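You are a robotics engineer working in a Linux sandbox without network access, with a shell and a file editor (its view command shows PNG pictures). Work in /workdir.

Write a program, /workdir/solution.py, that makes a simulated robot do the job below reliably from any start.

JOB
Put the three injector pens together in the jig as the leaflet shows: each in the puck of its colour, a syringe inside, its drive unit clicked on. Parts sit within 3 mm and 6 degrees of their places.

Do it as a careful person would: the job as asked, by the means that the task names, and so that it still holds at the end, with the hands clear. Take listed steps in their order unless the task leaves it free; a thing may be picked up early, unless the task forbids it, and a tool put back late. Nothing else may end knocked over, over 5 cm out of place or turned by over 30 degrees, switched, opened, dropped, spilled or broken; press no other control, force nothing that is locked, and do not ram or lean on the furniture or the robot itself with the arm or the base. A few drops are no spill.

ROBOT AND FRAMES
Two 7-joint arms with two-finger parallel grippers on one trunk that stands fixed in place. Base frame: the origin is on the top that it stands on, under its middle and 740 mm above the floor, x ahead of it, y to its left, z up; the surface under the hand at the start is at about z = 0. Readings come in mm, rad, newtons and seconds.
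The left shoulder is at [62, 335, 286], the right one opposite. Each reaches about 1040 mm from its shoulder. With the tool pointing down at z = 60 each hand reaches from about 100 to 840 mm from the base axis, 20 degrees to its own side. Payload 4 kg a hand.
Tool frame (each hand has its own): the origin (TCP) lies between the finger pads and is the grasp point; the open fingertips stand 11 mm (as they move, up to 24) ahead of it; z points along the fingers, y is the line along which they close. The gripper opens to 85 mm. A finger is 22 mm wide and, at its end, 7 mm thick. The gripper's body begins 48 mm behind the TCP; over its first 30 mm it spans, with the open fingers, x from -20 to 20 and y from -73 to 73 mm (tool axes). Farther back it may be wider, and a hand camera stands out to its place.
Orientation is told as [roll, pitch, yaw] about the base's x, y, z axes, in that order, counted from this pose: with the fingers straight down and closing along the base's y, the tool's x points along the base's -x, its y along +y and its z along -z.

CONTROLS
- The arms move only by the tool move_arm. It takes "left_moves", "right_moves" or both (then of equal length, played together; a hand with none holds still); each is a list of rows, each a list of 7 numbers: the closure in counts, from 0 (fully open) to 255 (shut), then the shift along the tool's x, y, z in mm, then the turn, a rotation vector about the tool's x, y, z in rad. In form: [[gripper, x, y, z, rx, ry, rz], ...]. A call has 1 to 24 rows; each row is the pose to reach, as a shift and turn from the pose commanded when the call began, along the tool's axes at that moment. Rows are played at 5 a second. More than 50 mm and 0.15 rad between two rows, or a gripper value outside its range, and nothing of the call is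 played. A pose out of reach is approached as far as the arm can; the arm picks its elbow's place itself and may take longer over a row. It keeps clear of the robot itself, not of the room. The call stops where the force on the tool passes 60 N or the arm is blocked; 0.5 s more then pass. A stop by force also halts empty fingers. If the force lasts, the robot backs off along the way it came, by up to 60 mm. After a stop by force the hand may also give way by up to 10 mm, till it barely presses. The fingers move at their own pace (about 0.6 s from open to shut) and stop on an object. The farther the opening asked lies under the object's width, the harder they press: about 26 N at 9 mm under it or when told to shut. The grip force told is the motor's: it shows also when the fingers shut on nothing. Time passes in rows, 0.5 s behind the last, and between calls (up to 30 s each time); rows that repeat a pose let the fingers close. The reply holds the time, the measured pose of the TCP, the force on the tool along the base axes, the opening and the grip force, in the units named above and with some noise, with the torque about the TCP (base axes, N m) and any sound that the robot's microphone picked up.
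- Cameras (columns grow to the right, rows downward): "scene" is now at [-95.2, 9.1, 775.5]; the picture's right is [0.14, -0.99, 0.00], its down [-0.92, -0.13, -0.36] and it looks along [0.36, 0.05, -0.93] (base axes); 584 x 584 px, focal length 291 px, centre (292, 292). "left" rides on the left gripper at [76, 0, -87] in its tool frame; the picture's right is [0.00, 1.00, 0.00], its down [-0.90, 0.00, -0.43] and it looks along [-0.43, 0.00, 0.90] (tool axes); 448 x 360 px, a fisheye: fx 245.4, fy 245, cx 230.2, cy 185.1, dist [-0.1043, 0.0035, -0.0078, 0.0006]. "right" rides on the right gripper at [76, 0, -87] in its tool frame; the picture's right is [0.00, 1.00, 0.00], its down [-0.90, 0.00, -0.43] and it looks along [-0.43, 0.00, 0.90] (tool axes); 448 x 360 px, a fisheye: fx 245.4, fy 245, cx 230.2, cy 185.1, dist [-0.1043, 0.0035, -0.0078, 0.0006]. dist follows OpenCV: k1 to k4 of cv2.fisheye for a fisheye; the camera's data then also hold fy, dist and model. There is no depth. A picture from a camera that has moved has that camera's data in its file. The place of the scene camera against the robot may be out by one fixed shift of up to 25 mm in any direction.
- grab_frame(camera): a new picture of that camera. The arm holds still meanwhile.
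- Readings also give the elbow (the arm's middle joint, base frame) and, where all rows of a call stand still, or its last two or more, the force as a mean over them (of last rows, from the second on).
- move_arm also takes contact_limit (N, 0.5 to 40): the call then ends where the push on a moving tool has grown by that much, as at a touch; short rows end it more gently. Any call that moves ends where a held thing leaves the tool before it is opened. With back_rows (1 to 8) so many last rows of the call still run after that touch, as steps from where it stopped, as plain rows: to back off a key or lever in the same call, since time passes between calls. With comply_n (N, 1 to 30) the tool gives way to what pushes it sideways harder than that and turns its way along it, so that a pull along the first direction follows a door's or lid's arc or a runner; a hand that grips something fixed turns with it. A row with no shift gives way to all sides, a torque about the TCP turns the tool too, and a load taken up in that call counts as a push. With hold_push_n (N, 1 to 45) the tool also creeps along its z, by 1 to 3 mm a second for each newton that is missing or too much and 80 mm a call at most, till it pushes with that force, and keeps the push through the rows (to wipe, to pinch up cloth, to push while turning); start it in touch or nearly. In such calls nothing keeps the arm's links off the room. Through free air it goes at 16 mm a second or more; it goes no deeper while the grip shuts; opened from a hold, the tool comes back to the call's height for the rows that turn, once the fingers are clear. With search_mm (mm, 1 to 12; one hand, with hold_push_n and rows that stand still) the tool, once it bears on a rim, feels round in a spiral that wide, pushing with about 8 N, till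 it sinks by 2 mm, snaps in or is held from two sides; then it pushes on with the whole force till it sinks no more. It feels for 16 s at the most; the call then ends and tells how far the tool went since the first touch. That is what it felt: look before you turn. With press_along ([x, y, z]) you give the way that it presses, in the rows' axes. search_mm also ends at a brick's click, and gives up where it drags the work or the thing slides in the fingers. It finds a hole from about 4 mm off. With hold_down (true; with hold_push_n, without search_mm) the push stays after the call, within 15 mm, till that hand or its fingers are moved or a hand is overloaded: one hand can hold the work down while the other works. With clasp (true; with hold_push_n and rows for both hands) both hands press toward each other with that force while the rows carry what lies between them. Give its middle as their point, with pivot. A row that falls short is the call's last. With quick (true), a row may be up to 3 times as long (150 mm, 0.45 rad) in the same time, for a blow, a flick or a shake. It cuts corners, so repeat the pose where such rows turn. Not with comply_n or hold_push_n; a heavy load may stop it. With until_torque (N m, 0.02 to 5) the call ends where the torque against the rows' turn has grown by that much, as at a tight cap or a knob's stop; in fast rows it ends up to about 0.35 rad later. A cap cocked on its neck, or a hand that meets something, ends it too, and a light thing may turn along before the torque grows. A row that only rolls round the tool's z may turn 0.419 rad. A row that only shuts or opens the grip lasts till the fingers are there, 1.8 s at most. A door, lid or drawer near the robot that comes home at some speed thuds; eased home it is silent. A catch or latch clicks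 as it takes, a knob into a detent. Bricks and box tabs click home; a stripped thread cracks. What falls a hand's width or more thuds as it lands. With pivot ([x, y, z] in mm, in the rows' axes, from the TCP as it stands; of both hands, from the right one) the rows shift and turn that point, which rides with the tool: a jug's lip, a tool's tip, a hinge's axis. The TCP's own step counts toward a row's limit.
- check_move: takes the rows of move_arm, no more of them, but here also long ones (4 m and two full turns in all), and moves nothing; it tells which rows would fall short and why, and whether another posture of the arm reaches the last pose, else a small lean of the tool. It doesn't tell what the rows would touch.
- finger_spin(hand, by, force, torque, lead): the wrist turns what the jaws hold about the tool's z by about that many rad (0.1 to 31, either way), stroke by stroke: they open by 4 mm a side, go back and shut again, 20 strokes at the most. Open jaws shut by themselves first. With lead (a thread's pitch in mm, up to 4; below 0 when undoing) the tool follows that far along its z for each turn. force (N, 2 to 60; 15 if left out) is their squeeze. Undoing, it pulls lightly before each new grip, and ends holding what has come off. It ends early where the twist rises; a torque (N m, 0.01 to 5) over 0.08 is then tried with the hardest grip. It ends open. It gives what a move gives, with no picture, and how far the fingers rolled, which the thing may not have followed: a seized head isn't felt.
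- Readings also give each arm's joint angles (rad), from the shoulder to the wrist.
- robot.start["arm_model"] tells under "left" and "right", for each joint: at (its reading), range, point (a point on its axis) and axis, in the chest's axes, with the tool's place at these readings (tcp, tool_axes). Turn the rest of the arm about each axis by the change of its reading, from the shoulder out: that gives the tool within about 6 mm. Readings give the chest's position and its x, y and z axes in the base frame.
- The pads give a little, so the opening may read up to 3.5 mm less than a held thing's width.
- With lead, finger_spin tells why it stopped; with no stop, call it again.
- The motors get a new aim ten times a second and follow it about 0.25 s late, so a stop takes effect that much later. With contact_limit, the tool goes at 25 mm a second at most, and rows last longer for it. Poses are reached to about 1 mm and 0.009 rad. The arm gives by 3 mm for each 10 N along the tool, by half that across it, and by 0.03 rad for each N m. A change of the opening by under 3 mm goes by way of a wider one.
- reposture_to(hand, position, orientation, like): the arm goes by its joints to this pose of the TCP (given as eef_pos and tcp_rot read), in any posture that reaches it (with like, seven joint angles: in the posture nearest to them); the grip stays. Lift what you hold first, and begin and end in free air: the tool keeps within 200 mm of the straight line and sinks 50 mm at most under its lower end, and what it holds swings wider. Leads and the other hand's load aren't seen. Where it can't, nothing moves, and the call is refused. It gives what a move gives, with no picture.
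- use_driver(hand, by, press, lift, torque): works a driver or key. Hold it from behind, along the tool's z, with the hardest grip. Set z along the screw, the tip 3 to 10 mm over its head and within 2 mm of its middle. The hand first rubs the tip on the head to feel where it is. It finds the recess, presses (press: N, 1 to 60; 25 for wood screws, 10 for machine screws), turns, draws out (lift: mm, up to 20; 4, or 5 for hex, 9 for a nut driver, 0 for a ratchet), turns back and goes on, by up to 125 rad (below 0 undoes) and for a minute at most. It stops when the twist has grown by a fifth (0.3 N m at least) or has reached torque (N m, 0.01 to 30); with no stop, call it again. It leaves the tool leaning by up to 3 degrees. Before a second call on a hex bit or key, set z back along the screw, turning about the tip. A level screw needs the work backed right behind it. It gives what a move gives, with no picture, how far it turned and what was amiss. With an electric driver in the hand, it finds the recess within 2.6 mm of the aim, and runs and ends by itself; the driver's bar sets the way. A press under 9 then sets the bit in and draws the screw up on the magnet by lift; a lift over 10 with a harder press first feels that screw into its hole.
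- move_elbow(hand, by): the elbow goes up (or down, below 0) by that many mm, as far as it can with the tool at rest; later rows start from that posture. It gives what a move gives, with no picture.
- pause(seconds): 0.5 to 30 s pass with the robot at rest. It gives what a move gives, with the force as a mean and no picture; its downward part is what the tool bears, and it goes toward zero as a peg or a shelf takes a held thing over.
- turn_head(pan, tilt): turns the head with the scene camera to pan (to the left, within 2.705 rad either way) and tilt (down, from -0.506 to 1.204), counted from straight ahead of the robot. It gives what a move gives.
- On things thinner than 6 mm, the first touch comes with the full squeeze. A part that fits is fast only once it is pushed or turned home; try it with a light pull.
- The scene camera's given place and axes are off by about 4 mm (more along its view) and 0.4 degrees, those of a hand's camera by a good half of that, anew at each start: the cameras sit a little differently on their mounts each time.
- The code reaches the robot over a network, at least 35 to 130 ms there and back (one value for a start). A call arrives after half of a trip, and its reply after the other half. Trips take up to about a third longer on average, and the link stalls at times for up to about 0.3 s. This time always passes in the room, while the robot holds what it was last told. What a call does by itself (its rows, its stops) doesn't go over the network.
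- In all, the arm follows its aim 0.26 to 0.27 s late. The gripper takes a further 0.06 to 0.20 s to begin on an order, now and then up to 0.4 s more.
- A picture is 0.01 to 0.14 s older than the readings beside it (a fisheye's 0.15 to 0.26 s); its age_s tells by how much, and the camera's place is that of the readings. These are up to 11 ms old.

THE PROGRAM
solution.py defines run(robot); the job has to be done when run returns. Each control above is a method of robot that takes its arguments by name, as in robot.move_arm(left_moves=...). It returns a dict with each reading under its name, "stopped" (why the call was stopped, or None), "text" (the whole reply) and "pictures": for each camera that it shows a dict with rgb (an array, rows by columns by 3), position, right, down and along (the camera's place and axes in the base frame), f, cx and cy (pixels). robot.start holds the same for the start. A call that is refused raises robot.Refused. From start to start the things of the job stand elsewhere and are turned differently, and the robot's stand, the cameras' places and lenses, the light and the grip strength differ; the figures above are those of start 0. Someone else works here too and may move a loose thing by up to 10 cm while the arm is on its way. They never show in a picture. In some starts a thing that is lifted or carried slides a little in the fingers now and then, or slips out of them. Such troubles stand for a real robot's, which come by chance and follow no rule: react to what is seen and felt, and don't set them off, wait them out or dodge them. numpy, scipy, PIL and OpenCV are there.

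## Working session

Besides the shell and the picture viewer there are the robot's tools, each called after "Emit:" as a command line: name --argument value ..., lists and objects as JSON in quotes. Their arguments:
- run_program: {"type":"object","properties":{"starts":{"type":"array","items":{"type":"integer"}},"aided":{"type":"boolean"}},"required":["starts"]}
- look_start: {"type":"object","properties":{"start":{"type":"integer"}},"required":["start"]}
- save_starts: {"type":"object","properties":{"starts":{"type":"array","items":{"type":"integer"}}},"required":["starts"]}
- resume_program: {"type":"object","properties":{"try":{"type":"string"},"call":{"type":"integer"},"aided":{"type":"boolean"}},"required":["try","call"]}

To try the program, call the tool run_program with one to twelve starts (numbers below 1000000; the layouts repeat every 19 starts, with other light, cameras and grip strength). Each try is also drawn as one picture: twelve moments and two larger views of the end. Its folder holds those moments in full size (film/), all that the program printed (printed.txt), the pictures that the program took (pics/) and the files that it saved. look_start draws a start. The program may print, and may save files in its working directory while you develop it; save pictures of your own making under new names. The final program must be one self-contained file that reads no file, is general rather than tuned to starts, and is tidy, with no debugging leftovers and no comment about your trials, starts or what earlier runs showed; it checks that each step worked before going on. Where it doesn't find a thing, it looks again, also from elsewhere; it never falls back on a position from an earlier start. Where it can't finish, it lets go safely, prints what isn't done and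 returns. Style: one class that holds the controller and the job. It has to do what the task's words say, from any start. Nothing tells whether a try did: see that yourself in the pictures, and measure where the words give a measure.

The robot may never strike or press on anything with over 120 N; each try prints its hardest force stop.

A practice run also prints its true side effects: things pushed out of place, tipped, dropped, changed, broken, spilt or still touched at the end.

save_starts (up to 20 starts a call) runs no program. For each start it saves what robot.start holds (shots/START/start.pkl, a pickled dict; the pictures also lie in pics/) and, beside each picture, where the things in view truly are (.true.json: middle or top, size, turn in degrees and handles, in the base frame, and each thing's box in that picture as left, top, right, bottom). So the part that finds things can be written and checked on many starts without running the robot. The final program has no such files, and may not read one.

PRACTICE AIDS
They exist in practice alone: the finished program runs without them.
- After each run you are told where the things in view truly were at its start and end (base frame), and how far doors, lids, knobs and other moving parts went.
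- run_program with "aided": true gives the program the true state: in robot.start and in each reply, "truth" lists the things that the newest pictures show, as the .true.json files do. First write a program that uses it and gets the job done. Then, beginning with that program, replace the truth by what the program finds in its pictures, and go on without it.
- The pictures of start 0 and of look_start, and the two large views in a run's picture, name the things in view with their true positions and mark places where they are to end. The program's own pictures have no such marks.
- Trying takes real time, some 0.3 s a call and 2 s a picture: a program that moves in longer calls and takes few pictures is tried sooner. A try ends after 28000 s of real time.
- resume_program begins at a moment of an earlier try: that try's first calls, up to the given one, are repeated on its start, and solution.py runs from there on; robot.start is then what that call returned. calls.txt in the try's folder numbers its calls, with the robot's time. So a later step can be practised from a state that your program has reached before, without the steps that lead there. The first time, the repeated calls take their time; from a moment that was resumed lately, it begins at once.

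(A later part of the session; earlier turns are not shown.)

```bash
cd /workdir; cat src/p4_vision.py src/p5_find.py
```

```text
    # ------------------------------------------------------------------ seeing

    def develop(self, hand, picture):
        """Turn a picture into a view: colours relative to the table, and where the hand hides it."""
        axes = np.array([picture[name] for name in ("right", "down", "along")], float).T
        view = Record(hand=hand, told=(np.array(picture["position"], float), turn(rotvec(axes))),
                      focal=np.float32([picture["f"], picture["fy"]]),
                      centre=np.float32([picture["cx"], picture["cy"]]),
                      lens=np.float32([*picture["dist"][::-1], 1]))
        self.aim(view, np.zeros(6))
        rgb = cv2.GaussianBlur(np.float32(picture["rgb"]), (0, 0), 0.6)
        rows, columns = rgb.shape[:2]
        free = cv2.circle(np.zeros((rows, columns), np.float32), (columns // 2, rows // 2), 216, 1, -1)
        place, axes = self.pose(hand)
        spheres = hand_spheres(self.state[hand + "_finger_gap"])
        spheres = spheres[spheres[:, 2] > -90]
        centres = place + spheres[:, :3] @ axes.T
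        sizes = spheres[:, 3] * view.focal[0] / norm(centres - view.place)
        for (u, v), size in zip(project(view, centres), sizes):
            cv2.circle(free, (int(u), int(v)), int(1.3 * size + 3), 0, -1)
        ground = sample(np.dstack([cv2.blur(rgb, (5, 5)), free]), project(view, TABLE[::3, ::3])).reshape(-1, 4)
        ground = ground[ground[:, 3] > 0.99, :3]
        if len(ground) < 50:
            ground = rgb[free > 0]
        by_blueness = ground[np.argsort((ground[:, 2] + 8) / (ground[:, 0] + 8))]
        table = np.median(by_blueness[len(ground) // 2:], axis=0)
        view.image = np.dstack([rgb / np.maximum(table, 10), free])
        self.aim(view, self.mount[hand])
        return view

    @staticmethod
    def aim(view, mount):
        """Correct a view's camera pose by a shift and a turn along its own axes."""
        place, axes = view.told
        view.place, view.axes = place + axes @ mount[:3], axes @ turn(mount[3:])

    @staticmethod
    def score(part, feet, axes, views, reach=2.5):
        """How well the views show the part at each of these poses.

        The pictures are probed at `reach` mm either side of the outline. An edge there counts,
        and so does the right material on its inner side.
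        """
        model = OUTLINE[part.kind]
        looks = np.float32([LOOK[part.colour if name == "colour" else name] for name in model.materials])
        heights = model.points[:, 2]
        total, weight = np.zeros(len(feet)), np.full(len(feet), 4.0)
        for view in views:
            toward = view.place - feet
            above = (toward * axes).sum(-1, keepdims=True)
            facing = unit(toward - above * axes)
            frame = np.float32(np.stack([facing, np.cross(axes, facing), axes], 1))
            points = np.float32(feet)[:, None] + model.points @ frame
            pixels = project(view, points)
            along = project(view, points + model.tangents @ frame) - pixels
            scale = np.float32(view.focal[0] / norm(toward - axes * LENGTH[part.kind] / 2))[:, None]
            length = np.hypot(along[..., 0], along[..., 1]) + 1e-6
            across = along[..., ::-1] * np.float32([-1, 1]) * (np.maximum(reach * scale, 1.1) / length)[..., None]
            inner, outer = sample(view.image, pixels - across), sample(view.image, pixels + across)
            shown = (inner[..., 3] + outer[..., 3] > 1.99) & (model.ends * (above - heights) >= 0)
            shown = shown * (heights >= part.sunk) * np.minimum(length / scale, 1)
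            step = norm(inner[..., :3] - outer[..., :3])
            fit = likeness(tones(inner), looks) - 0.6 * likeness(tones(outer), looks)
            total += (shown * (step / (step + 1.5) + 0.7 * min(1, (reach / 2) ** 2) * fit)).sum(1)
            weight += shown.sum(1)
        return total / weight

    def refine(self, part, views, freedom, stiffness=0.0, rounds=10):
        """A copy of the part at the best pose nearby, found by a shrinking random search.

        Each row of `freedom` is one way in which it may differ: a shift of the foot and of the top.
        """
        ends = np.concatenate([part.foot, part.foot + part.axis * LENGTH[part.kind]])

        def poses(steps):
            foot, top = np.split(ends + steps @ freedom, 2, axis=-1)
            axis = unit(top - foot)
            return (foot + top - axis * LENGTH[part.kind]) / 2, axis

        mean, cover = np.zeros(len(freedom)), np.eye(len(freedom))
        for reach in np.geomspace(min(np.abs(freedom).max(), 0.4 * RADIUS[part.kind], 4.0), 0.4, rounds):
            steps = self.random.multivariate_normal(mean, cover, 30 * len(freedom))
            scores = self.score(part, *poses(steps), views, reach) - stiffness * (steps ** 2).sum(1)
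            best = steps[np.argsort(-scores)[:len(steps) // 6]]
            cover = 0.25 * cover + 0.75 * (best - mean).T @ (best - mean) / len(best)
            mean = best.mean(0)
        foot, axis = poses(mean[None])
        return Record(**{**vars(part), "foot": foot[0], "axis": axis[0],
                         "score": self.score(part, foot, axis, views, 1.8)[0]})

    @staticmethod
    def merge(views, heights, paint, known=()):
        """Maps of the table at these heights: what `paint` makes of the views, averaged over them.

        What the known parts cover in a view does not count.
        """
        total = 0
        for view in views:
            free = view.image[..., 3].copy()
            for part in known:
                ring = RADIUS[part.kind] * level(np.arange(12) * np.pi / 6) @ turn(swing(UP, part.axis)).T
                ends = [part.foot + part.axis * along + 1.1 * ring for along in (0, LENGTH[part.kind])]
                cv2.fillConvexPoly(free, cv2.convexHull(np.int32(project(view, np.vstack(ends)).round())), 0)
            layers = np.dstack([paint(view.image), np.ones_like(free)]) * free[..., None]
            total = total + np.array([sample(layers, project(view, TABLE + UP * z)) for z in heights])
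        return total[..., :-1] / (total[..., -1:] + 0.01), total[..., -1]

    def material_map(self, material, heights, views, known=()):
        """How much the views agree on finding this material at each place and height."""
        share, count = self.merge(views, heights, lambda image: likeness(tones(image), np.float32(LOOK[material])), known)
        return share[..., 0] * count / (count + 0.6)

    @staticmethod
    def peaks(maps, count, apart):
        """The strongest separate peaks of a stack of table maps, as (layer, place)."""
        best, layer, found = maps.max(0).ravel(), maps.argmax(0).ravel(), []
        places = TABLE.reshape(-1, 3)
        for _ in range(count):
            index = best.argmax()
            found.append((layer[index], places[index]))
            best[norm(places - places[index]) < apart] = -np.inf
        return found

    def find_pucks(self, views):
        """Rough places of the pucks: the largest ring of each colour at the height of their tops."""
        spread = np.hypot(*np.mgrid[-12:13, -12:13]) * 2.5
        ring = np.float32((spread > 12) & (spread < 22.5))
        for colour in COLOURS:
            votes = cv2.filter2D(self.material_map(colour, [PLATE + LENGTH["puck"]], views)[0], -1, ring / ring.sum())
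            foot = TABLE.reshape(-1, 3)[votes.argmax()] + UP * PLATE
            puck = Record(kind="puck", colour=colour, foot=foot, axis=UP, sunk=0)
            self.pucks[colour] = self.refine(puck, views, 3 * SLIDING, rounds=6)
        return all(puck.score > 0.25 for puck in self.pucks.values())

    def calibrate(self, hand, views):
        """Fit how this hand's camera truly sits, and the pucks' places, to its views of the jig."""
        top, sightings = UP * LENGTH["puck"], []
        for view in views:
            for index, puck in enumerate(self.pucks.values()):
                rim = puck.foot + top + 26 * level(np.arange(12) * np.pi / 6)
                clear = sample(view.image, project(view, rim[None]))[..., 3].mean() > 0.8
                if clear and unit(view.place - puck.foot)[2] > 0.65:
                    seen = self.refine(puck, [view], 3 * SLIDING)
                    if seen.score > 0.2:
                        sightings.append((view, index, project(view, seen.foot + top)))
        usual = np.repeat([2.0, 0.004], 3)

        def misfit(x):
            feet = np.c_[x[6:].reshape(3, 2), [PLATE] * 3]
            for view in views:
                self.aim(view, x[:6] * usual)
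            errors = [project(view, feet[index] + top) - pixel for view, index, pixel in sightings]
            return np.concatenate([*errors, 0.12 * x[:6]])

        def slopes(x):
            return np.stack([(misfit(x + step) - misfit(x - step)) / 0.4 for step in 0.2 * np.eye(12)], 1)

        start = np.concatenate([np.zeros(6), *(puck.foot[:2] for puck in self.pucks.values())])
        fit = least_squares(misfit, start, slopes, loss="soft_l1", f_scale=0.2)
        self.mount[hand] = fit.x[:6] * usual
        for view in views:
            self.aim(view, self.mount[hand])
        for puck, place in zip(self.pucks.values(), fit.x[6:].reshape(3, 2)):
            puck.foot = np.array([*place, PLATE])
        return fit

    def stand(self, part, views):
        """The part fitted as standing upright, on whichever of the three levels is nearest."""
        height = min((0.0, PLATE, BOARD), key=lambda z: abs(z - part.foot[2]))
        middle = part.foot + part.axis * LENGTH[part.kind] / 2
        upright = Record(**{**vars(part), "foot": np.array([*middle[:2], height]), "axis": UP, "sunk": SUNK[part.kind]})
        return self.refine(upright, views, 2 * SLIDING, rounds=8)

    def fit_freely(self, part, views, spread):
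        """The part fitted in all five ways in which it can differ."""
        across = turn(swing(UP, part.axis)).T
        freedom = np.vstack([np.c_[across[:2], 0 * across[:2]], np.c_[0 * across[:2], across[:2]], np.tile(part.axis, 2)])
        fitted = self.refine(part, views, spread * freedom, rounds=12)
        return self.stand(fitted, views) if fitted.axis[2] > 0.99 else fitted

    def find_coloured(self, kind, colour, views, known):
        """The best fit of a shell or drive unit of this colour, wherever and however it rests."""
        heights = (11, 22, 38, 64, 75)
        maps = [cv2.GaussianBlur(votes, (0, 0), 2) for votes in self.material_map(colour, heights, views, known)]
        bearings = level(np.arange(24) * np.pi / 12)
        axes = np.vstack([UP, -UP, *(unit(bearings + rise * UP) for rise in (-0.2, 0, 0.2, 0.8))])
        guesses = []
        for layer, place in self.peaks(np.array(maps), 4, 20):
            feet = place + UP * heights[layer] - axes * np.mean(BAND[kind])
            lowest = feet[:, 2] + np.minimum(axes[:, 2], 0) * LENGTH[kind] - RADIUS[kind] * norm(axes[:, :2])
            feet[:, 2] -= lowest - np.clip(lowest, 0, BOARD)
            scores = self.score(Record(kind=kind, colour=colour, sunk=0), feet, axes, views, 4.0)
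            for index in {0, scores.argmax()}:
                guess = Record(kind=kind, colour=colour, foot=feet[index], axis=axes[index], sunk=0 if index else SUNK[kind])
                guesses.append(self.refine(guess, views, 4 * np.tile(np.eye(3), 2), rounds=4))
        guesses.sort(key=lambda guess: -guess.score)
        return max((self.fit_freely(guess, views, 3.0) for guess in guesses[:2]), key=lambda part: part.score)

    def find_standing_syringes(self, views, known):
        """Fits of a syringe to everything that may be one of their white tubes, the best first."""
        votes = self.material_map("white", [40], views)[0]
        votes = cv2.GaussianBlur(votes, (0, 0), 2) - cv2.GaussianBlur(votes, (0, 0), 7)
        for part in known:
            votes[norm((TABLE - part.foot)[..., :2]) < RADIUS[part.kind] + 15] = 0
        guesses = [Record(kind="syringe", colour=None, foot=place + UP * BOARD, axis=UP) for _, place in self.peaks(votes[None], 12, 25)]
        return sorted((self.stand(guess, views) for guess in guesses), key=lambda part: -part.score)
```

```bash
cd /workdir; cat dev/a2.py
```

```text
import pickle
from types import SimpleNamespace as Rec
import cv2
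import numpy as np
from scipy.spatial.transform import Rotation as Rot

UP = np.array([0.0, 0.0, 1.0])
DOWN = np.diag([-1.0, 1.0, -1.0])
SIDE = {"left": 1, "right": -1}
COLOURS = ("orange", "teal", "purple")
CHROMA = {"orange": (0.6, -0.7), "teal": (-0.6, -0.09), "purple": (0.42, 0.43)}
UPPER_ARM, FOREARM, WRIST = 420.8, 314.3, 309.5
LENGTH = {"shell": 90.0, "syringe": 80.0, "drive": 74.0}
RADIUS = {"shell": 10.5, "syringe": 7.5, "drive": 10.5}
TIP = 24.0

def unit(v):
    return v / np.maximum(np.linalg.norm(v, axis=-1, keepdims=True), 1e-9)
def turn(v):
    return Rot.from_rotvec(v).as_matrix()
def swing(a, b):
    c = np.cross(a, b)
    return unit(c) * np.arctan2(np.linalg.norm(c), a @ b)
def tool(yaw, pitch=0.0):
    yaw, pitch = np.broadcast_arrays(yaw, pitch)
    return Rot.from_euler("ZY", np.stack([yaw, pitch], -1)).as_matrix() @ DOWN
def wrap(a):
    return (a + np.pi) % (2 * np.pi) - np.pi

def hand_spheres(gap):
    h = gap / 2
    tip = 11 + (np.sqrt(57.15 ** 2 - (h - 4.6) ** 2) - 42.8) * 0.92
    half = [(x, h + 3.5, tip - z, 4) for x in (-7, 0, 7) for z in (4, 12, 20, 28, 36)]
    half += [(x, y, tip, 0) for x in (-11, 11) for y in (h, h + 7)]
    half += [(x, h + 9, tip - z, 6) for x in (-4, 4) for z in (22, 34)]
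    for t in np.linspace(0, 1, 4):
        half += [(x, h + 8 + t * (4.7 - h), tip - 45 + t * (-32 - tip), 7) for x in (-13, 13)]
        half += [(x, h + 25 + t * (37 - h), tip - 49 + t * (-31 - tip), 7) for x in (-7, 7)]
    half += [(0, h + 16, tip - 46, 9), (0, 18, -68, 20), (0, 48, -80, 14), (62, 22, -165, 26)]
    middle = [(0, 0, -68, 20), (0, 0, -110, 40), (76, 0, -97, 24), (48, 0, -118, 18)]
    middle += [(0, 0, z, 48) for z in (-160, -210, -260, -310)]
    half = np.array(half, float)
    return np.vstack([half, half * (1, -1, 1, 1), middle])

LOG = open('log.txt', 'w')
class Job:
    def __init__(self, robot):
        self.robot = robot; self.state = robot.start
        self.gap = {h: 85.0 for h in SIDE}
        self.shoulder = {h: np.array([60.0, 330.0 * s, 286.0]) for h, s in SIDE.items()}
        self.parts = []; self.shots = []; self.known = {}
    def log(self, *a): print("%6.1f" % self.state["time_s"], *a, file=LOG, flush=True)
    def pose(self, hand):
        return np.array(self.state[hand + "_eef_pos"], float), Rot.from_euler("xyz", self.state[hand + "_tcp_rot"]).as_matrix() @ DOWN
    def joints(self, hand, p, R):
        v = p - WRIST * R[..., 2] - self.shoulder[hand]
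        d = np.linalg.norm(v, axis=-1); c = np.clip(d, 120, 734)
        azimuth = np.arctan2(v[..., 1], v[..., 0])
        elbow = np.arccos((c * c - UPPER_ARM ** 2 - FOREARM ** 2) / (2 * UPPER_ARM * FOREARM))
        lift = np.arccos(v[..., 2] / d) - np.arccos((UPPER_ARM ** 2 + c * c - FOREARM ** 2) / (2 * UPPER_ARM * c))
        M = np.swapaxes(tool(azimuth, lift + elbow) @ DOWN, -1, -2) @ R @ np.diag([-1.0, -1, 1])
        s = SIDE[hand]
        q = np.stack([-s * azimuth, lift, 0 * d, elbow, s * np.arctan2(M[..., 1, 2], M[..., 0, 2]), np.arccos(np.clip(M[..., 2, 2], -1, 1)), s * np.arctan2(M[..., 2, 1], -M[..., 2, 0])], -1)
        room = np.min([(d - 255) / 80, (722 - d) / 80, (q[..., 5] - 0.2) / 0.3, (1.9 - q[..., 5]) / 0.3, (1.9 - abs(q[..., 4])) / 0.5, (2.65 - abs(q[..., 6])) / 0.5, (2.3 - abs(azimuth)) / 0.5], axis=0)
        return q, room
    def counts(self, hand):
        return float(np.interp(self.gap[hand], [0, 35.5, 52.6, 85], [255, 150, 100, 0]))
    def play(self, hand, poses, hold=0, **options):
        poses = list(poses) + [poses[-1]] * hold
        while poses:
            p0, R0 = self.pose(hand)
            rows = [[self.counts(hand), *map(float, R0.T @ (p - p0)), *map(float, Rot.from_matrix(R0.T @ R).as_rotvec())] for p, R in poses[:24]]
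            self.state = self.robot.move_arm(**{hand + "_moves": rows}, **options)
            for l in self.state['text'].split('\n'):
                if not any(l.startswith(k) for k in ('time_s', 'left_', 'right_', 'chest', 'head pan')) and 'joints allow' not in l and 'as much as was asked' not in l: self.log('   >>', l)
            if self.state["stopped"]: return False
            poses = poses[24:]
        return True
    def line(self, hand, p, R=None, step=30.0, hold=0, **options):
        p0, R0 = self.pose(hand); R = R0 if R is None else R
        w = Rot.from_matrix(R @ R0.T).as_rotvec()
        n = int(np.ceil(max(np.linalg.norm(p - p0) / step, np.linalg.norm(w) / 0.12, 1)))
        return self.play(hand, [(p0 + (p - p0) * t, turn(w * t) @ R0) for t in np.arange(1, n + 1) / n], hold, **options)
    def settle(self, hand, p, R, tol=0.5, tries=3):
        for _ in range(tries):
            p0, R0 = self.pose(hand)
            if np.linalg.norm((p0 - p)[:2]) < tol and abs(p0[2] - p[2]) < 1.5: break
            self.line(hand, p, R, hold=1)
    def grip(self, hand, gap):
        self.gap[hand] = gap
        self.play(hand, [self.pose(hand)], hold=1)
    def describe(self, hand, p, R, wrist_angle):
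        v = p - WRIST * R[:, 2] - self.shoulder[hand]
        azimuth = np.arctan2(v[1], v[0]); lean = swing(-UP, R[:, 2])
        x = turn(-lean) @ R[:, 0]
        guess = azimuth + np.pi - SIDE[hand] * wrist_angle
        return np.array([azimuth, np.hypot(*v[:2]), guess + wrap(np.arctan2(-x[1], -x[0]) - guess), *lean[:2]])
    def travel(self, hand, p, R, height):
        p0, R0 = self.pose(hand); height = max(height, p[2], p0[2])
        a = self.describe(hand, p0, R0, self.state[hand + "_joint angles"][6])
        b = self.describe(hand, p, R, self.joints(hand, p, R)[0][6])
        def at(t):
            azimuth, radius, yaw, *lean = a + (b - a) * t
            Q = turn([*lean, 0]) @ tool(yaw)
            xy = self.shoulder[hand][:2] + radius * np.array([np.cos(azimuth), np.sin(azimuth)]) + WRIST * Q[:2, 2]
            return np.array([*xy, height]), Q
        def eased(n): return (1 - np.cos(np.pi * np.arange(1, n + 1) / max(n, 1))) / 2
        pts = np.array([at(t)[0] for t in np.linspace(0, 1, 21)])
        length = np.linalg.norm(np.diff(pts, axis=0), axis=1).max() * 20
        n = int(np.ceil(max(length / 28, (abs(b[2] - a[2]) + np.linalg.norm(b[3:] - a[3:])) / 0.088, 1)))
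        poses = [(p0 + UP * (height - p0[2]) * t, R0) for t in eased(int(np.ceil((height - p0[2] - 2) / 28)))]
        poses += [at(t) for t in eased(n)]
        poses += [(p + UP * (height - p[2]) * (1 - t), R) for t in eased(int(np.ceil((height - p[2]) / 28)))]
        ok = self.play(hand, poses)
        if ok and 286 + UPPER_ARM * np.cos(self.joints(hand, p, R)[0][1]) - self.state[hand + "_elbow"][2] > 30:
            q = self.state[hand + "_joint angles"]; t = self.state['time_s']
            self.state = self.robot.move_elbow(hand=hand, by=200)
            self.log('elbow', q[2], '->', self.state[hand + "_joint angles"][2], round(self.state['time_s'] - t, 1), np.round(self.pose(hand)[0] - p, 1))
        return ok
    def home(self, hand):
        return np.array([230.0, 660.0 * SIDE[hand], 330.0])
    def park(self, hand):
        if np.linalg.norm(self.pose(hand)[0] - self.home(hand)) < 20: return
        yaw = SIDE[hand] * (1.1 + np.pi - np.clip(self.state[hand + "_joint angles"][6], -1.5, 1.5))
        self.travel(hand, self.home(hand), tool(yaw), 330)
    def ready(self, hand):
        p, R = self.pose(hand)
        self.line(hand, np.array([p[0], p[1], 380.0]), R)
        q = self.state[hand + "_joint angles"]
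        p = np.array([330.0, 520.0 * SIDE[hand], 380.0]); R = tool(SIDE[hand] * (0.6 + np.pi - np.sign(q[6]) * 1.5))
        self.state = self.robot.reposture_to(hand=hand, position=p.tolist(), orientation=Rot.from_matrix(R @ DOWN).as_euler("xyz").tolist(), like=self.joints(hand, p, R)[0].tolist())
        self.log('ready', hand, self.state[hand + "_joint angles"], np.round(self.joints(hand, p, R)[0], 2))
    def distance(self, P, skip=None):
        d = P[..., 2].copy()
        rods = [(q.foot, q.axis, LENGTH[q.kind], RADIUS[q.kind]) for q in self.parts if q is not skip]
        rods += [(np.array([*xy, 0.0]), UP, 34, 22.5) for xy in self.pucks.values()]
        rods += [(s * (1, 1, 0), UP, 340, 52) for s in self.shoulder.values()] + [(0 * UP, UP, 750, 55)]
        for foot, axis, length, radius in rods:
            v = P - foot; s = v @ axis
            a = np.sqrt(np.maximum((v * v).sum(-1) - s * s, 0)) - radius; b = np.abs(s - length / 2) - length / 2
            d = np.minimum(d, np.hypot(np.maximum(a, 0), np.maximum(b, 0)) + np.minimum(np.maximum(a, b), 0))
        for centre, yaw, size in self.slabs:
            q = np.abs((P - centre) @ turn(UP * yaw)) - np.array(size) / 2
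            d = np.minimum(d, np.linalg.norm(np.maximum(q, 0), axis=-1) + np.minimum(q.max(-1), 0))
        v = (P - self.leaflet[0]) @ turn(UP * self.leaflet[1])
        return np.minimum(d, np.max([-0.89 * v[..., 0] + 0.45 * v[..., 2], np.abs(v[..., 1]) - 215, v[..., 2] - 268], axis=0))
    def clearance(self, p, R, gap, skip=None):
        S = hand_spheres(gap)
        P = p[:, None] + S[:, :3] @ np.swapaxes(R, -1, -2)
        return (self.distance(P, skip) - S[:, 3]).min(-1)
    def options(self, hand, kind, foot, pitch, grip_at, depth, skip):
        yaw = np.radians(np.arange(0, 360, 10.0)); R = tool(yaw, pitch)
        p = foot + UP * grip_at - depth * R[..., 2]
        room = np.minimum(self.joints(hand, p, R)[1], self.joints(hand, p * (1, 1, 0) + UP * 240, R)[1])
        gap = 2 * RADIUS[kind] + 20
        clear = self.clearance(p, R, gap, skip)
        cost = 3 * np.maximum(1 - room, 0) ** 2 + 6 * np.maximum(1 - clear / 20, 0) ** 2 + 100 * ((room < 0) | (clear < 2))
        return cost, p, R, clear, self.joints(hand, p, R)[0][:, 6], gap
    def plan(self, part, goal):
        grip_at, depth = {"shell": (60, 5), "syringe": (79.3, 11), "drive": (60, 5)}[part.kind]
        best = None
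        for hand in SIDE:
            for pitch in np.radians([0, 15, -15, 30, -30, 45, -45]):
                c1, p1, R1, k1, w1, gap = self.options(hand, part.kind, part.foot, pitch, grip_at, depth, part)
                c2, p2, R2, k2, w2, gap = self.options(hand, part.kind, goal, pitch, grip_at, depth, part.onto if hasattr(part, 'onto') else part)
                c = c1[:, None] + c2 + 0.3 * np.abs(w1[:, None] - w2) + 0.1 * np.abs(w1 - self.state[hand + "_joint angles"][6])[:, None] + 4 * abs(pitch) + 0.5 * (hand != self.busy)
                i, j = np.unravel_index(c.argmin(), c.shape)
                if best is None or c[i, j] < best.cost:
                    best = Rec(cost=c[i, j], hand=hand, p=p1[i], R=R1[i], p2=p2[j], R2=R2[j], gap=gap, info=np.round([np.degrees(pitch), i * 10, j * 10, k1[i], k2[j]]))
        return best
    def shot(self, cam, tag=''):
        g = self.robot.grab_frame(camera=cam)
        self.shots.append({**self.state, **g, 'tag': tag, 'hand': cam})
        for t in g['truth']:
            c = np.array(t['centre'])
            if abs(c[1]) > 620: continue
            if 'board' in t['name'] or 'leaflet' in t['name']:
                old = self.known.get(t['name'])
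                if old is not None and np.linalg.norm(old['centre'] - c) > 1.5: self.log('MOVED', t['name'], old['centre'], old['yaw'], c, t['yaw'])
                self.known[t['name']] = t; continue
            if not any(k in t['name'] for k in ('pen shell', 'pen syringe', 'drive unit')): continue
            kind = [k for k in LENGTH if k in t['name']][0]
            same = [q for q in self.parts if q.name == t['name']]
            if kind == 'syringe' and len(same) < 3 and all(np.linalg.norm(q.c - c) > 5 for q in same): same = []
            if not same:
                q = Rec(name=t['name'], kind=kind, c=c, colour=t['name'].split()[0], axis=UP, done=False, held=False); self.parts.append(q)
            else:
                q = min(same, key=lambda q: np.linalg.norm(q.c - c))
                if kind == 'syringe' and (c[2] > 70 or np.linalg.norm(q.c - c) > 5) and any(s.held for s in same): q = [s for s in same if s.held][0]
                if np.linalg.norm(q.c - c) > 2.5 and not q.held and not (kind == 'syringe' and q.done): self.log('MOVED', q.name, q.c, c, t['tilt'])
            q.c = c; q.foot = c - UP * LENGTH[kind] / 2; q.tilt = t['tilt']
        K = self.known
        self.slabs = [(np.array([*K[n]['centre'][:2], 6.0]), np.radians(K[n]['yaw']), [*K[n]['size'][:2], 12]) for n in K if 'board' in n]
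        if 'leaflet' in K: self.leaflet = (np.array([K['leaflet']['centre'][0] - 96, K['leaflet']['centre'][1], 0]), np.radians(K['leaflet']['yaw'] + 90))
        return g['pictures'][cam]
    def find_pucks(self, pics):
        from_cam = [Cam(p) for p in pics]; self.pucks = {}
        xs, ys = np.arange(150, 480, 1.0), np.arange(-350, 250, 1.0)
        k = np.hypot(*np.meshgrid(np.arange(-30, 31), np.arange(-30, 31))); K = ((k > 12) & (k < 22)) * 1.0; K = K / K.sum() - ((k > 24) & (k < 29)) / ((k > 24) & (k < 29)).sum() * .5
        for colour in COLOURS:
            tot = 0
            for c in from_cam:
                im = c.patch([0, 0, 34], [1, 0, 0], [0, 1, 0], xs, ys).astype(float); ref = np.median(im[im.max(-1) > 40], 0)
                l = np.log((im + 8) / (ref + 8)); ab = np.stack([l[..., 0] - l[..., 1], l[..., 2] - l[..., 1]], -1)
                m = np.array(CHROMA[colour]); t = ab @ m / (m @ m); off = np.linalg.norm(ab - t[..., None] * m, axis=-1)
                tot = tot + cv2.filter2D(((t > .45) & (off < .25) & (im.max(-1) > 25)) * 1.0, -1, K)
            j, i = np.unravel_index(tot.argmax(), tot.shape); self.pucks[colour] = np.array([xs[i], ys[j]])
    def inhand(self, hand, part, tag):
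        self.shot(hand, tag + ' ' + part.name); p, R = self.pose(hand)
        self.log(tag, part.name, 'in hand', np.round(R.T @ (part.c - p), 1), 'tilt', part.tilt, 'gap', self.state[hand + '_finger_gap'], self.state[hand + '_finger_force'])
        return R.T @ (part.c - p)
    def around(self, part):
        hand = 'left' if (0 < part.c[1] < 150 or part.c[1] < -330 and part.c[0] < 250) or part.c[1] >= 150 and part.c[0] > 280 else 'right'
        if hand != self.busy: self.park(self.busy); self.busy = hand
        az = np.arctan2(*(part.c[:2] - self.shoulder[hand][:2])[::-1]); self.gap[hand] = 45
        for rel in (1.6, 3.14, 4.7):
            R = tool(az + rel); p = part.c - R @ (np.array([76, 0, -87]) + 250 * np.array([-0.43, 0, 0.9]))
            if self.clearance(p[None], R[None], 45.)[0] > 10:
                self.travel(hand, p, R, 200); self.play(hand, [self.pose(hand)], hold=1); self.shot(hand, 'around ' + part.name)
    def carry(self, part, goal, kind):
        for attempt in range(3):
            if part.tilt > 10: self.log('lying', part.name); return self.around(part)
            g = self.plan(part, goal); hand = g.hand
            self.log('plan', part.name, part.c, hand, round(g.cost, 1), g.info)
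            if g.cost > 90: return
            if hand != self.busy: self.park(self.busy); self.busy = hand
            self.gap[hand] = g.gap; c = part.c
            if attempt == 0 and part.kind != 'x': self.travel(hand, g.p + UP * 110, g.R, 210); self.play(hand, [self.pose(hand)]); self.shot(hand, 'high ' + part.name)
            if np.linalg.norm(c - part.c) > 2: continue
            self.travel(hand, g.p + UP * 50, g.R, 0 if attempt == 0 else 210); self.settle(hand, g.p + UP * 50, g.R, 1.0); self.shot(hand, 'hover ' + part.name)
            if np.linalg.norm(c - part.c) > 2: continue
            self.line(hand, g.p, g.R, step=12, hold=1); self.settle(hand, g.p, g.R); self.shot(hand, 'at ' + part.name)
            if np.linalg.norm(c - part.c) > 2: continue
            break
        self.grip(hand, 0); part.held = True; h0 = self.inhand(hand, part, 'shut')
        self.line(hand, g.p + UP * 45, g.R, step=8, hold=1); self.inhand(hand, part, 'lifted')
        p2 = g.p2 + UP * {'shell': 30, 'syringe': 72, 'drive': 22, 'stand': 10}[kind]
        self.travel(hand, p2, g.R2, 245 if kind == 'drive' else 205); self.settle(hand, p2, g.R2)
        h1 = self.inhand(hand, part, 'over')
        if self.state[hand + '_finger_gap'] < 5:
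            self.log('LOST', part.name, part.c, part.tilt); part.held = False; self.grip(hand, 45); self.survey(); self.log('LOST', part.name, part.c, part.tilt); return self.around(part)
        if np.linalg.norm(h1 - h0) > 2: self.log('SLID', np.round(h1 - h0, 1)); d = g.R2 @ (h1 - h0); g.p2 = g.p2 - d; self.settle(hand, p2 - d, g.R2)
        self.part = part
        if kind == 'drive': self.hook(hand, g, h1 * (1, 0, 1) - g.R2.T @ UP * 37, goal + UP * 12)
        else: self.line(hand, g.p2 - UP * (0 if kind == 'syringe' else 3), g.R2, step=4, contact_limit=3)
        left = self.pose(hand)[0][2] - g.p2[2]; self.log('down', round(left, 1), np.round(self.pose(hand)[0] - g.p2, 1))
        if left > 5 and kind in ('shell', 'syringe'):
            self.play(hand, [self.pose(hand)], hold=2, hold_push_n=8, search_mm=4, press_along=(g.R2.T @ -UP).tolist())
            self.log('searched', np.round(self.pose(hand)[0] - g.p2, 1)); self.inhand(hand, part, 'searched')
            if kind == 'syringe': self.line(hand, g.p2, g.R2, step=4, contact_limit=3)
        if kind == 'drive':
            self.play(hand, [self.pose(hand)], hold=10, hold_push_n=16, press_along=(g.R2.T @ -UP).tolist()); self.log('pushed', self.state[hand + '_force'], np.round(self.pose(hand)[0] - g.p2, 1))
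            self.line(hand, self.pose(hand)[0] + UP * 4, g.R2)
        self.grip(hand, g.gap); self.line(hand, self.pose(hand)[0] + UP * 60, g.R2, hold=1); self.shot(hand, 'placed ' + part.name); part.held = False; part.done = kind != 'stand'
        self.log('placed', part.name, part.c, part.tilt)
    def survey(self, first=False):
        pics = []
        for hand, ys in (('left', (380, 130, -100)), ('right', (-450, -200, 30))):
            if hand != self.busy: self.park(self.busy); self.busy = hand
            self.gap[hand] = 0
            for y in ys:
                self.travel(hand, np.array([300.0, y, 300]), tool(np.pi, 0.26), 300); self.play(hand, [self.pose(hand)], hold=1); pics.append(self.shot(hand, 'survey'))
            if first:
                self.find_pucks(pics); self.log(self.pucks)
                az = np.arctan2(*(self.pucks['teal'] - self.shoulder[hand][:2])[::-1])
                for rel, dist in ((3.14, 330), (1.6, 260), (3.14, 240), (4.7, 260)):
                    R = tool(az + rel); p = np.array([*self.pucks['teal'], 34]) - R @ (np.array([76, 0, -87]) + dist * np.array([-0.43, 0, 0.9]))
                    self.travel(hand, p, R, 180); self.play(hand, [self.pose(hand)], hold=1); self.shot(hand, 'calib')
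    def hook(self, hand, g, foot, T):
        R0 = g.R2; best = None
        for b in np.arange(0, 6.28, 0.5236):
            d = np.array([np.cos(b), np.sin(b), 0]); R = turn(np.cross(UP, d) * 0.49) @ R0; p = T - R @ foot
            c = min(self.joints(hand, p, R)[1], 1) + min(self.clearance(p[None], R[None], 21.0, self.part)[0], 30) / 20 - R[2, 2]
            if best is None or c > best[0]: best = (c, d)
        d = best[1]; L = foot + R0.T @ d * 8.7; theta = 0.49
        def at(out, z, t):
            R = turn(np.cross(UP, d) * t) @ R0
            return T + d * (8.3 + out) + UP * z - R @ L, R
        def where():
            p, R = self.pose(hand); v = p + R @ L - T
            return np.round([v @ d - 8.3, v @ np.cross(UP, d), v[2]], 1)
        self.play(hand, [at(4, 10, theta * t) for t in (0, .2, .4, .6, .8, 1)], hold=1); self.settle(hand, *at(4, 10, theta), tol=0.8, tries=1)
        self.line(hand, *at(4, -3.5, theta), step=3, contact_limit=2); w1 = where(); s1 = bool(self.state['stopped'])
        z = w1[2] + 0.6 if s1 else -3.5
        self.play(hand, [at(o, z, theta) for o in (2, 0, -1.5, -3)], hold=1, contact_limit=4); w2 = where(); s2 = bool(self.state['stopped'])
        self.play(hand, [at(-3, z + (-3.5 - z) * t, theta * (1 - t)) for t in np.arange(1, 11) / 10], hold=1, contact_limit=4); w3 = where(); s3 = bool(self.state['stopped'])
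        self.line(hand, *at(0, -13, 0), step=2, contact_limit=4); w4 = where(); s4 = bool(self.state['stopped'])
        self.log('hook', w1, int(s1), w2, int(s2), w3, int(s3), w4, int(s4))
    def run(self):
        for hand in SIDE: self.ready(hand)
        self.busy = 'right'; self.survey(True)
        get = lambda kind, colour=None: [q for q in self.parts if q.kind == kind and colour in (None, q.colour) and not q.done]
        for d in get('drive'):
            if min(np.linalg.norm(d.c[:2] - xy) for xy in self.pucks.values()) < 100:
                G = np.stack(np.meshgrid(np.arange(130, 450, 10.0), np.arange(-300, 200, 10.0), [20.0]), -1).reshape(-1, 3)
                ok = (self.distance(G, d) > 19.9) & (np.min([np.linalg.norm(G[:, :2] - xy, axis=1) for xy in self.pucks.values()], 0) > 115)
                ok &= np.min([np.linalg.norm(G[:, :2] - q.c[:2], axis=1) for q in self.parts if q is not d], 0) > 70
                ok &= G[:, 0] < self.leaflet[0][0] - 50
                G = G[ok]; self.carry(d, G[np.linalg.norm(G - d.c, axis=1).argmin()] * (1, 1, 0), 'stand')
        for c in COLOURS: self.carry(get('shell', c)[0], np.array([*self.pucks[c], 10.0]), 'shell')
        shells = {q.colour: q for q in self.parts if q.kind == 'shell' and q.done}
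        for c in shells:
            s = get('syringe')[0]; s.onto = shells[c]; self.carry(s, shells[c].foot + UP * 26.5, 'syringe'); s.done = True
        for c in shells:
            for s in get('drive', c): s.onto = shells[c]; self.carry(s, shells[c].foot + UP * 78, 'drive')
        self.park(self.busy); self.shot('scene', 'end')
def run(robot):
    j = Job(robot)
    try: j.run()
    finally: pickle.dump(j.shots, open('shots.pkl', 'wb'))
```

```bash
cd /workdir; cat dev/vt.py dev/v8.py dev/cam.py dev/crop.py
```

```text
from crop import *
import time, os
np.set_printoptions(precision=2,suppress=True,linewidth=170)
src=lambda n: open('/workdir/src/'+n).read() if os.path.exists('/workdir/src/'+n) else ''
exec(src('p0_head.py')+src('p1_camera.py')+'''
class J:
    def __init__(self):
        self.mount={h:np.zeros(6) for h in SIDE}; self.random=np.random.default_rng(0); self.pucks={}; self.parts=[]; self.views=[]
    def pose(self, hand):
        return np.array(self.state[hand + "_eef_pos"], float), Rot.from_euler("xyz", self.state[hand + "_tcp_rot"]).as_matrix() @ DOWN
'''+src('p4_vision.py')+src('p5_find.py'))
def mk(j,s):
    j.state=s; v=j.develop(s['hand'],s['pictures'][s['hand']]); v.s=s; v.tag=s['tag']; return v
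def draw(v,part,half=60,n=240,txt=''):
    P=part.foot+part.axis*LENGTH[part.kind]/2; z=unit(P-v.place); ex=unit(np.cross(z,UP)); ey=np.cross(z,ex); g=np.linspace(-half,half,n)
    im=sample(v.image,project(v,P+g[None,:,None]*ex+g[:,None,None]*ey)); im=np.uint8(np.clip(im[...,:3]*(110,125,140)*(.6+.4*im[...,3:]),0,255)).copy()
    m=OUTLINE[part.kind]; t=v.place-part.foot; ab=t@part.axis; f=unit(t-ab*part.axis); Q=part.foot+m.points@np.array([f,np.cross(part.axis,f),part.axis])
    Q=Q[(m.ends*(ab-m.points[:,2])>=0)&(m.points[:,2]>=part.sunk)]; d=Q-v.place; Q=v.place+d*(norm(P-v.place)/(d@z))[:,None]-P
    for x,y in zip(Q@ex,Q@ey):
        x,y=int(round((x+half)/2/half*(n-1))),int(round((y+half)/2/half*(n-1)))
        if 0<=x<n-1 and 0<=y<n-1: im[y:y+2,x:x+2]=(255,255,0)
    cv2.putText(im,txt,(3,12),0,.4,(255,255,0)); return im
def frompart(t):
    kind=[k for k in ('shell','syringe','drive') if k in t['name']][0]; c=np.array(t['centre'],float)
    foot=c-UP*LENGTH[kind]/2
    return Record(kind=kind,colour=t['name'].split()[0] if kind!='syringe' else None,foot=foot,axis=UP,sunk={'shell':16,'syringe':38,'drive':0}[kind] if abs(foot[2]-12)<1.5 else 0,tilt=t.get('tilt',0),name=t['name'])
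def parts(s): return [frompart(t) for t in s['truth'] if abs(t['centre'][1])<620 and any(k in t['name'] for k in ('pen shell','pen syringe')) or t['name'].endswith('drive unit')]
def setup(run):
    j=J(); j.mount,j.pucks=pickle.load(open('/workdir/dev/mounts.pkl','rb'))[run]; return j,load(run)
from vt import *
for run in ('015_start1','015_start2','015_start3','015_start4','015_start5','015_start7'):
    j,S=setup(run); V=[mk(j,s) for s in S[:14]]; T={}
    for v in V:
        for q in parts(v.s): T[q.name+str(q.foot.round(-1))]=q
    def err(r):
        c=r.foot+r.axis*LENGTH[r.kind]/2; return min((c-q.foot-UP*LENGTH[q.kind]/2 for q in T.values() if q.kind==r.kind and q.colour==r.colour),key=norm)
    t=time.time(); known=[]; o=[]
    for c in COLOURS:
        k=[j.pucks[c]]
        for kind in ('drive','shell'):
            r=j.find_coloured(kind,c,V,k); k.append(r); o.append(f"{c[0]}{kind[0]} {r.score:.2f} {err(r).round(1)}"+(f" ax{r.axis}" if r.axis[2]<1 else ''))
        known+=k
    t1=time.time(); R=j.find_standing_syringes(V,known)
    print(run,round(t1-t,1),round(time.time()-t1,1),*o); print('    ',*[f"{r.score:.2f} {norm(err(r)):.1f}|" for r in R[:7]])
import numpy as np, cv2, pickle, glob
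from scipy.spatial.transform import Rotation as Rot
class Cam:
    def __init__(s, pic, corr=None):
        s.rgb = pic['rgb']; s.p = np.array(pic['position'], float)
        R = np.array([pic['right'], pic['down'], pic['along']], float).T
        u, _, vt = np.linalg.svd(R); s.R = u @ vt
        if corr is not None:
            s.p = s.p + s.R @ corr[:3]; s.R = s.R @ Rot.from_rotvec(corr[3:6]).as_matrix()
        s.f = np.array([pic['f'], pic.get('fy', pic['f'])]); s.c = np.array([pic['cx'], pic['cy']])
        s.k = np.array(pic['dist']) if pic.get('model') == 'fisheye' else None
    def proj(s, P):
        q = (np.asarray(P, float) - s.p) @ s.R
        if s.k is None: return q[..., :2] / q[..., 2:] * s.f + s.c
        r = np.maximum(np.hypot(q[..., 0], q[..., 1]), 1e-9); t = np.arctan2(r, q[..., 2]); t2 = t * t
        td = t * (1 + t2 * (s.k[0] + t2 * (s.k[1] + t2 * (s.k[2] + t2 * s.k[3]))))
        return q[..., :2] * (td / r)[..., None] * s.f + s.c
    def ray(s, uv):
        m = (np.asarray(uv, float) - s.c) / s.f
        if s.k is None: d = np.concatenate([m, np.ones(m.shape[:-1] + (1,))], -1)
        else:
            td = np.maximum(np.linalg.norm(m, axis=-1), 1e-9); t = td.copy()
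            for _ in range(12):
                t2 = t * t; t = np.minimum(td / (1 + t2 * (s.k[0] + t2 * (s.k[1] + t2 * (s.k[2] + t2 * s.k[3])))), 1.5)
            d = np.concatenate([m * (np.sin(t) / td)[..., None], np.cos(t)[..., None]], -1)
        d = d @ s.R.T
        return d / np.linalg.norm(d, axis=-1, keepdims=True)
    def plane(s, uv, z):
        d = s.ray(uv); return s.p + d * ((z - s.p[2]) / d[..., 2])[..., None]
    def patch(s, o, ex, ey, xs, ys):
        P = np.asarray(o, float) + xs[None, :, None] * np.asarray(ex, float) + ys[:, None, None] * np.asarray(ey, float)
        uv = s.proj(P).astype(np.float32)
        return cv2.remap(s.rgb, uv[..., 0], uv[..., 1], cv2.INTER_CUBIC)
def load(run):
    f = glob.glob(f'/workdir/runs/{run}*/shots.pkl')[0]
    return pickle.load(open(f, 'rb'))
def grid(im, xs, ys, step=10):
    im = im.copy()
    for i, x in enumerate(xs):
        if abs(x / step - round(x / step)) < 1e-6:
            im[:12, i] = (255, 255, 0); im[::8, i] = (255, 255, 0); cv2.putText(im, '%d' % round(x), (i + 2, 22), 0, 0.35, (255, 255, 0))
    for j, y in enumerate(ys):
        if abs(y / step - round(y / step)) < 1e-6:
            im[j, :12] = (255, 255, 0); im[j, ::8] = (255, 255, 0); cv2.putText(im, '%d' % round(y), (12, j + 4), 0, 0.35, (255, 255, 0))
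    return im
def save(im, f='/tmp/a.png'): cv2.imwrite(f, im[..., ::-1])
from cam import *
def crop(s, P, half=70, n=280, txt=''):
    c=Cam(s['pictures'][s['hand']]); P=np.array(P,float); z=(P-c.p)/np.linalg.norm(P-c.p)
    ex=np.cross(z,[0,0,1.]); ex/=np.linalg.norm(ex); ey=np.cross(z,ex); g=np.linspace(-half,half,n)
    im=c.patch(P,ex,ey,g,g).copy(); cv2.putText(im,txt+' d%d e%d'%(np.linalg.norm(P-c.p),np.degrees(np.arccos(-z[2]))),(3,12),0,.4,(255,255,0)); return im
def sheet(out,cols):
    out=list(out)
    while len(out)%cols: out.append(out[0]*0)
    save(np.vstack([np.hstack(out[i:i+cols]) for i in range(0,len(out),cols)]))
```

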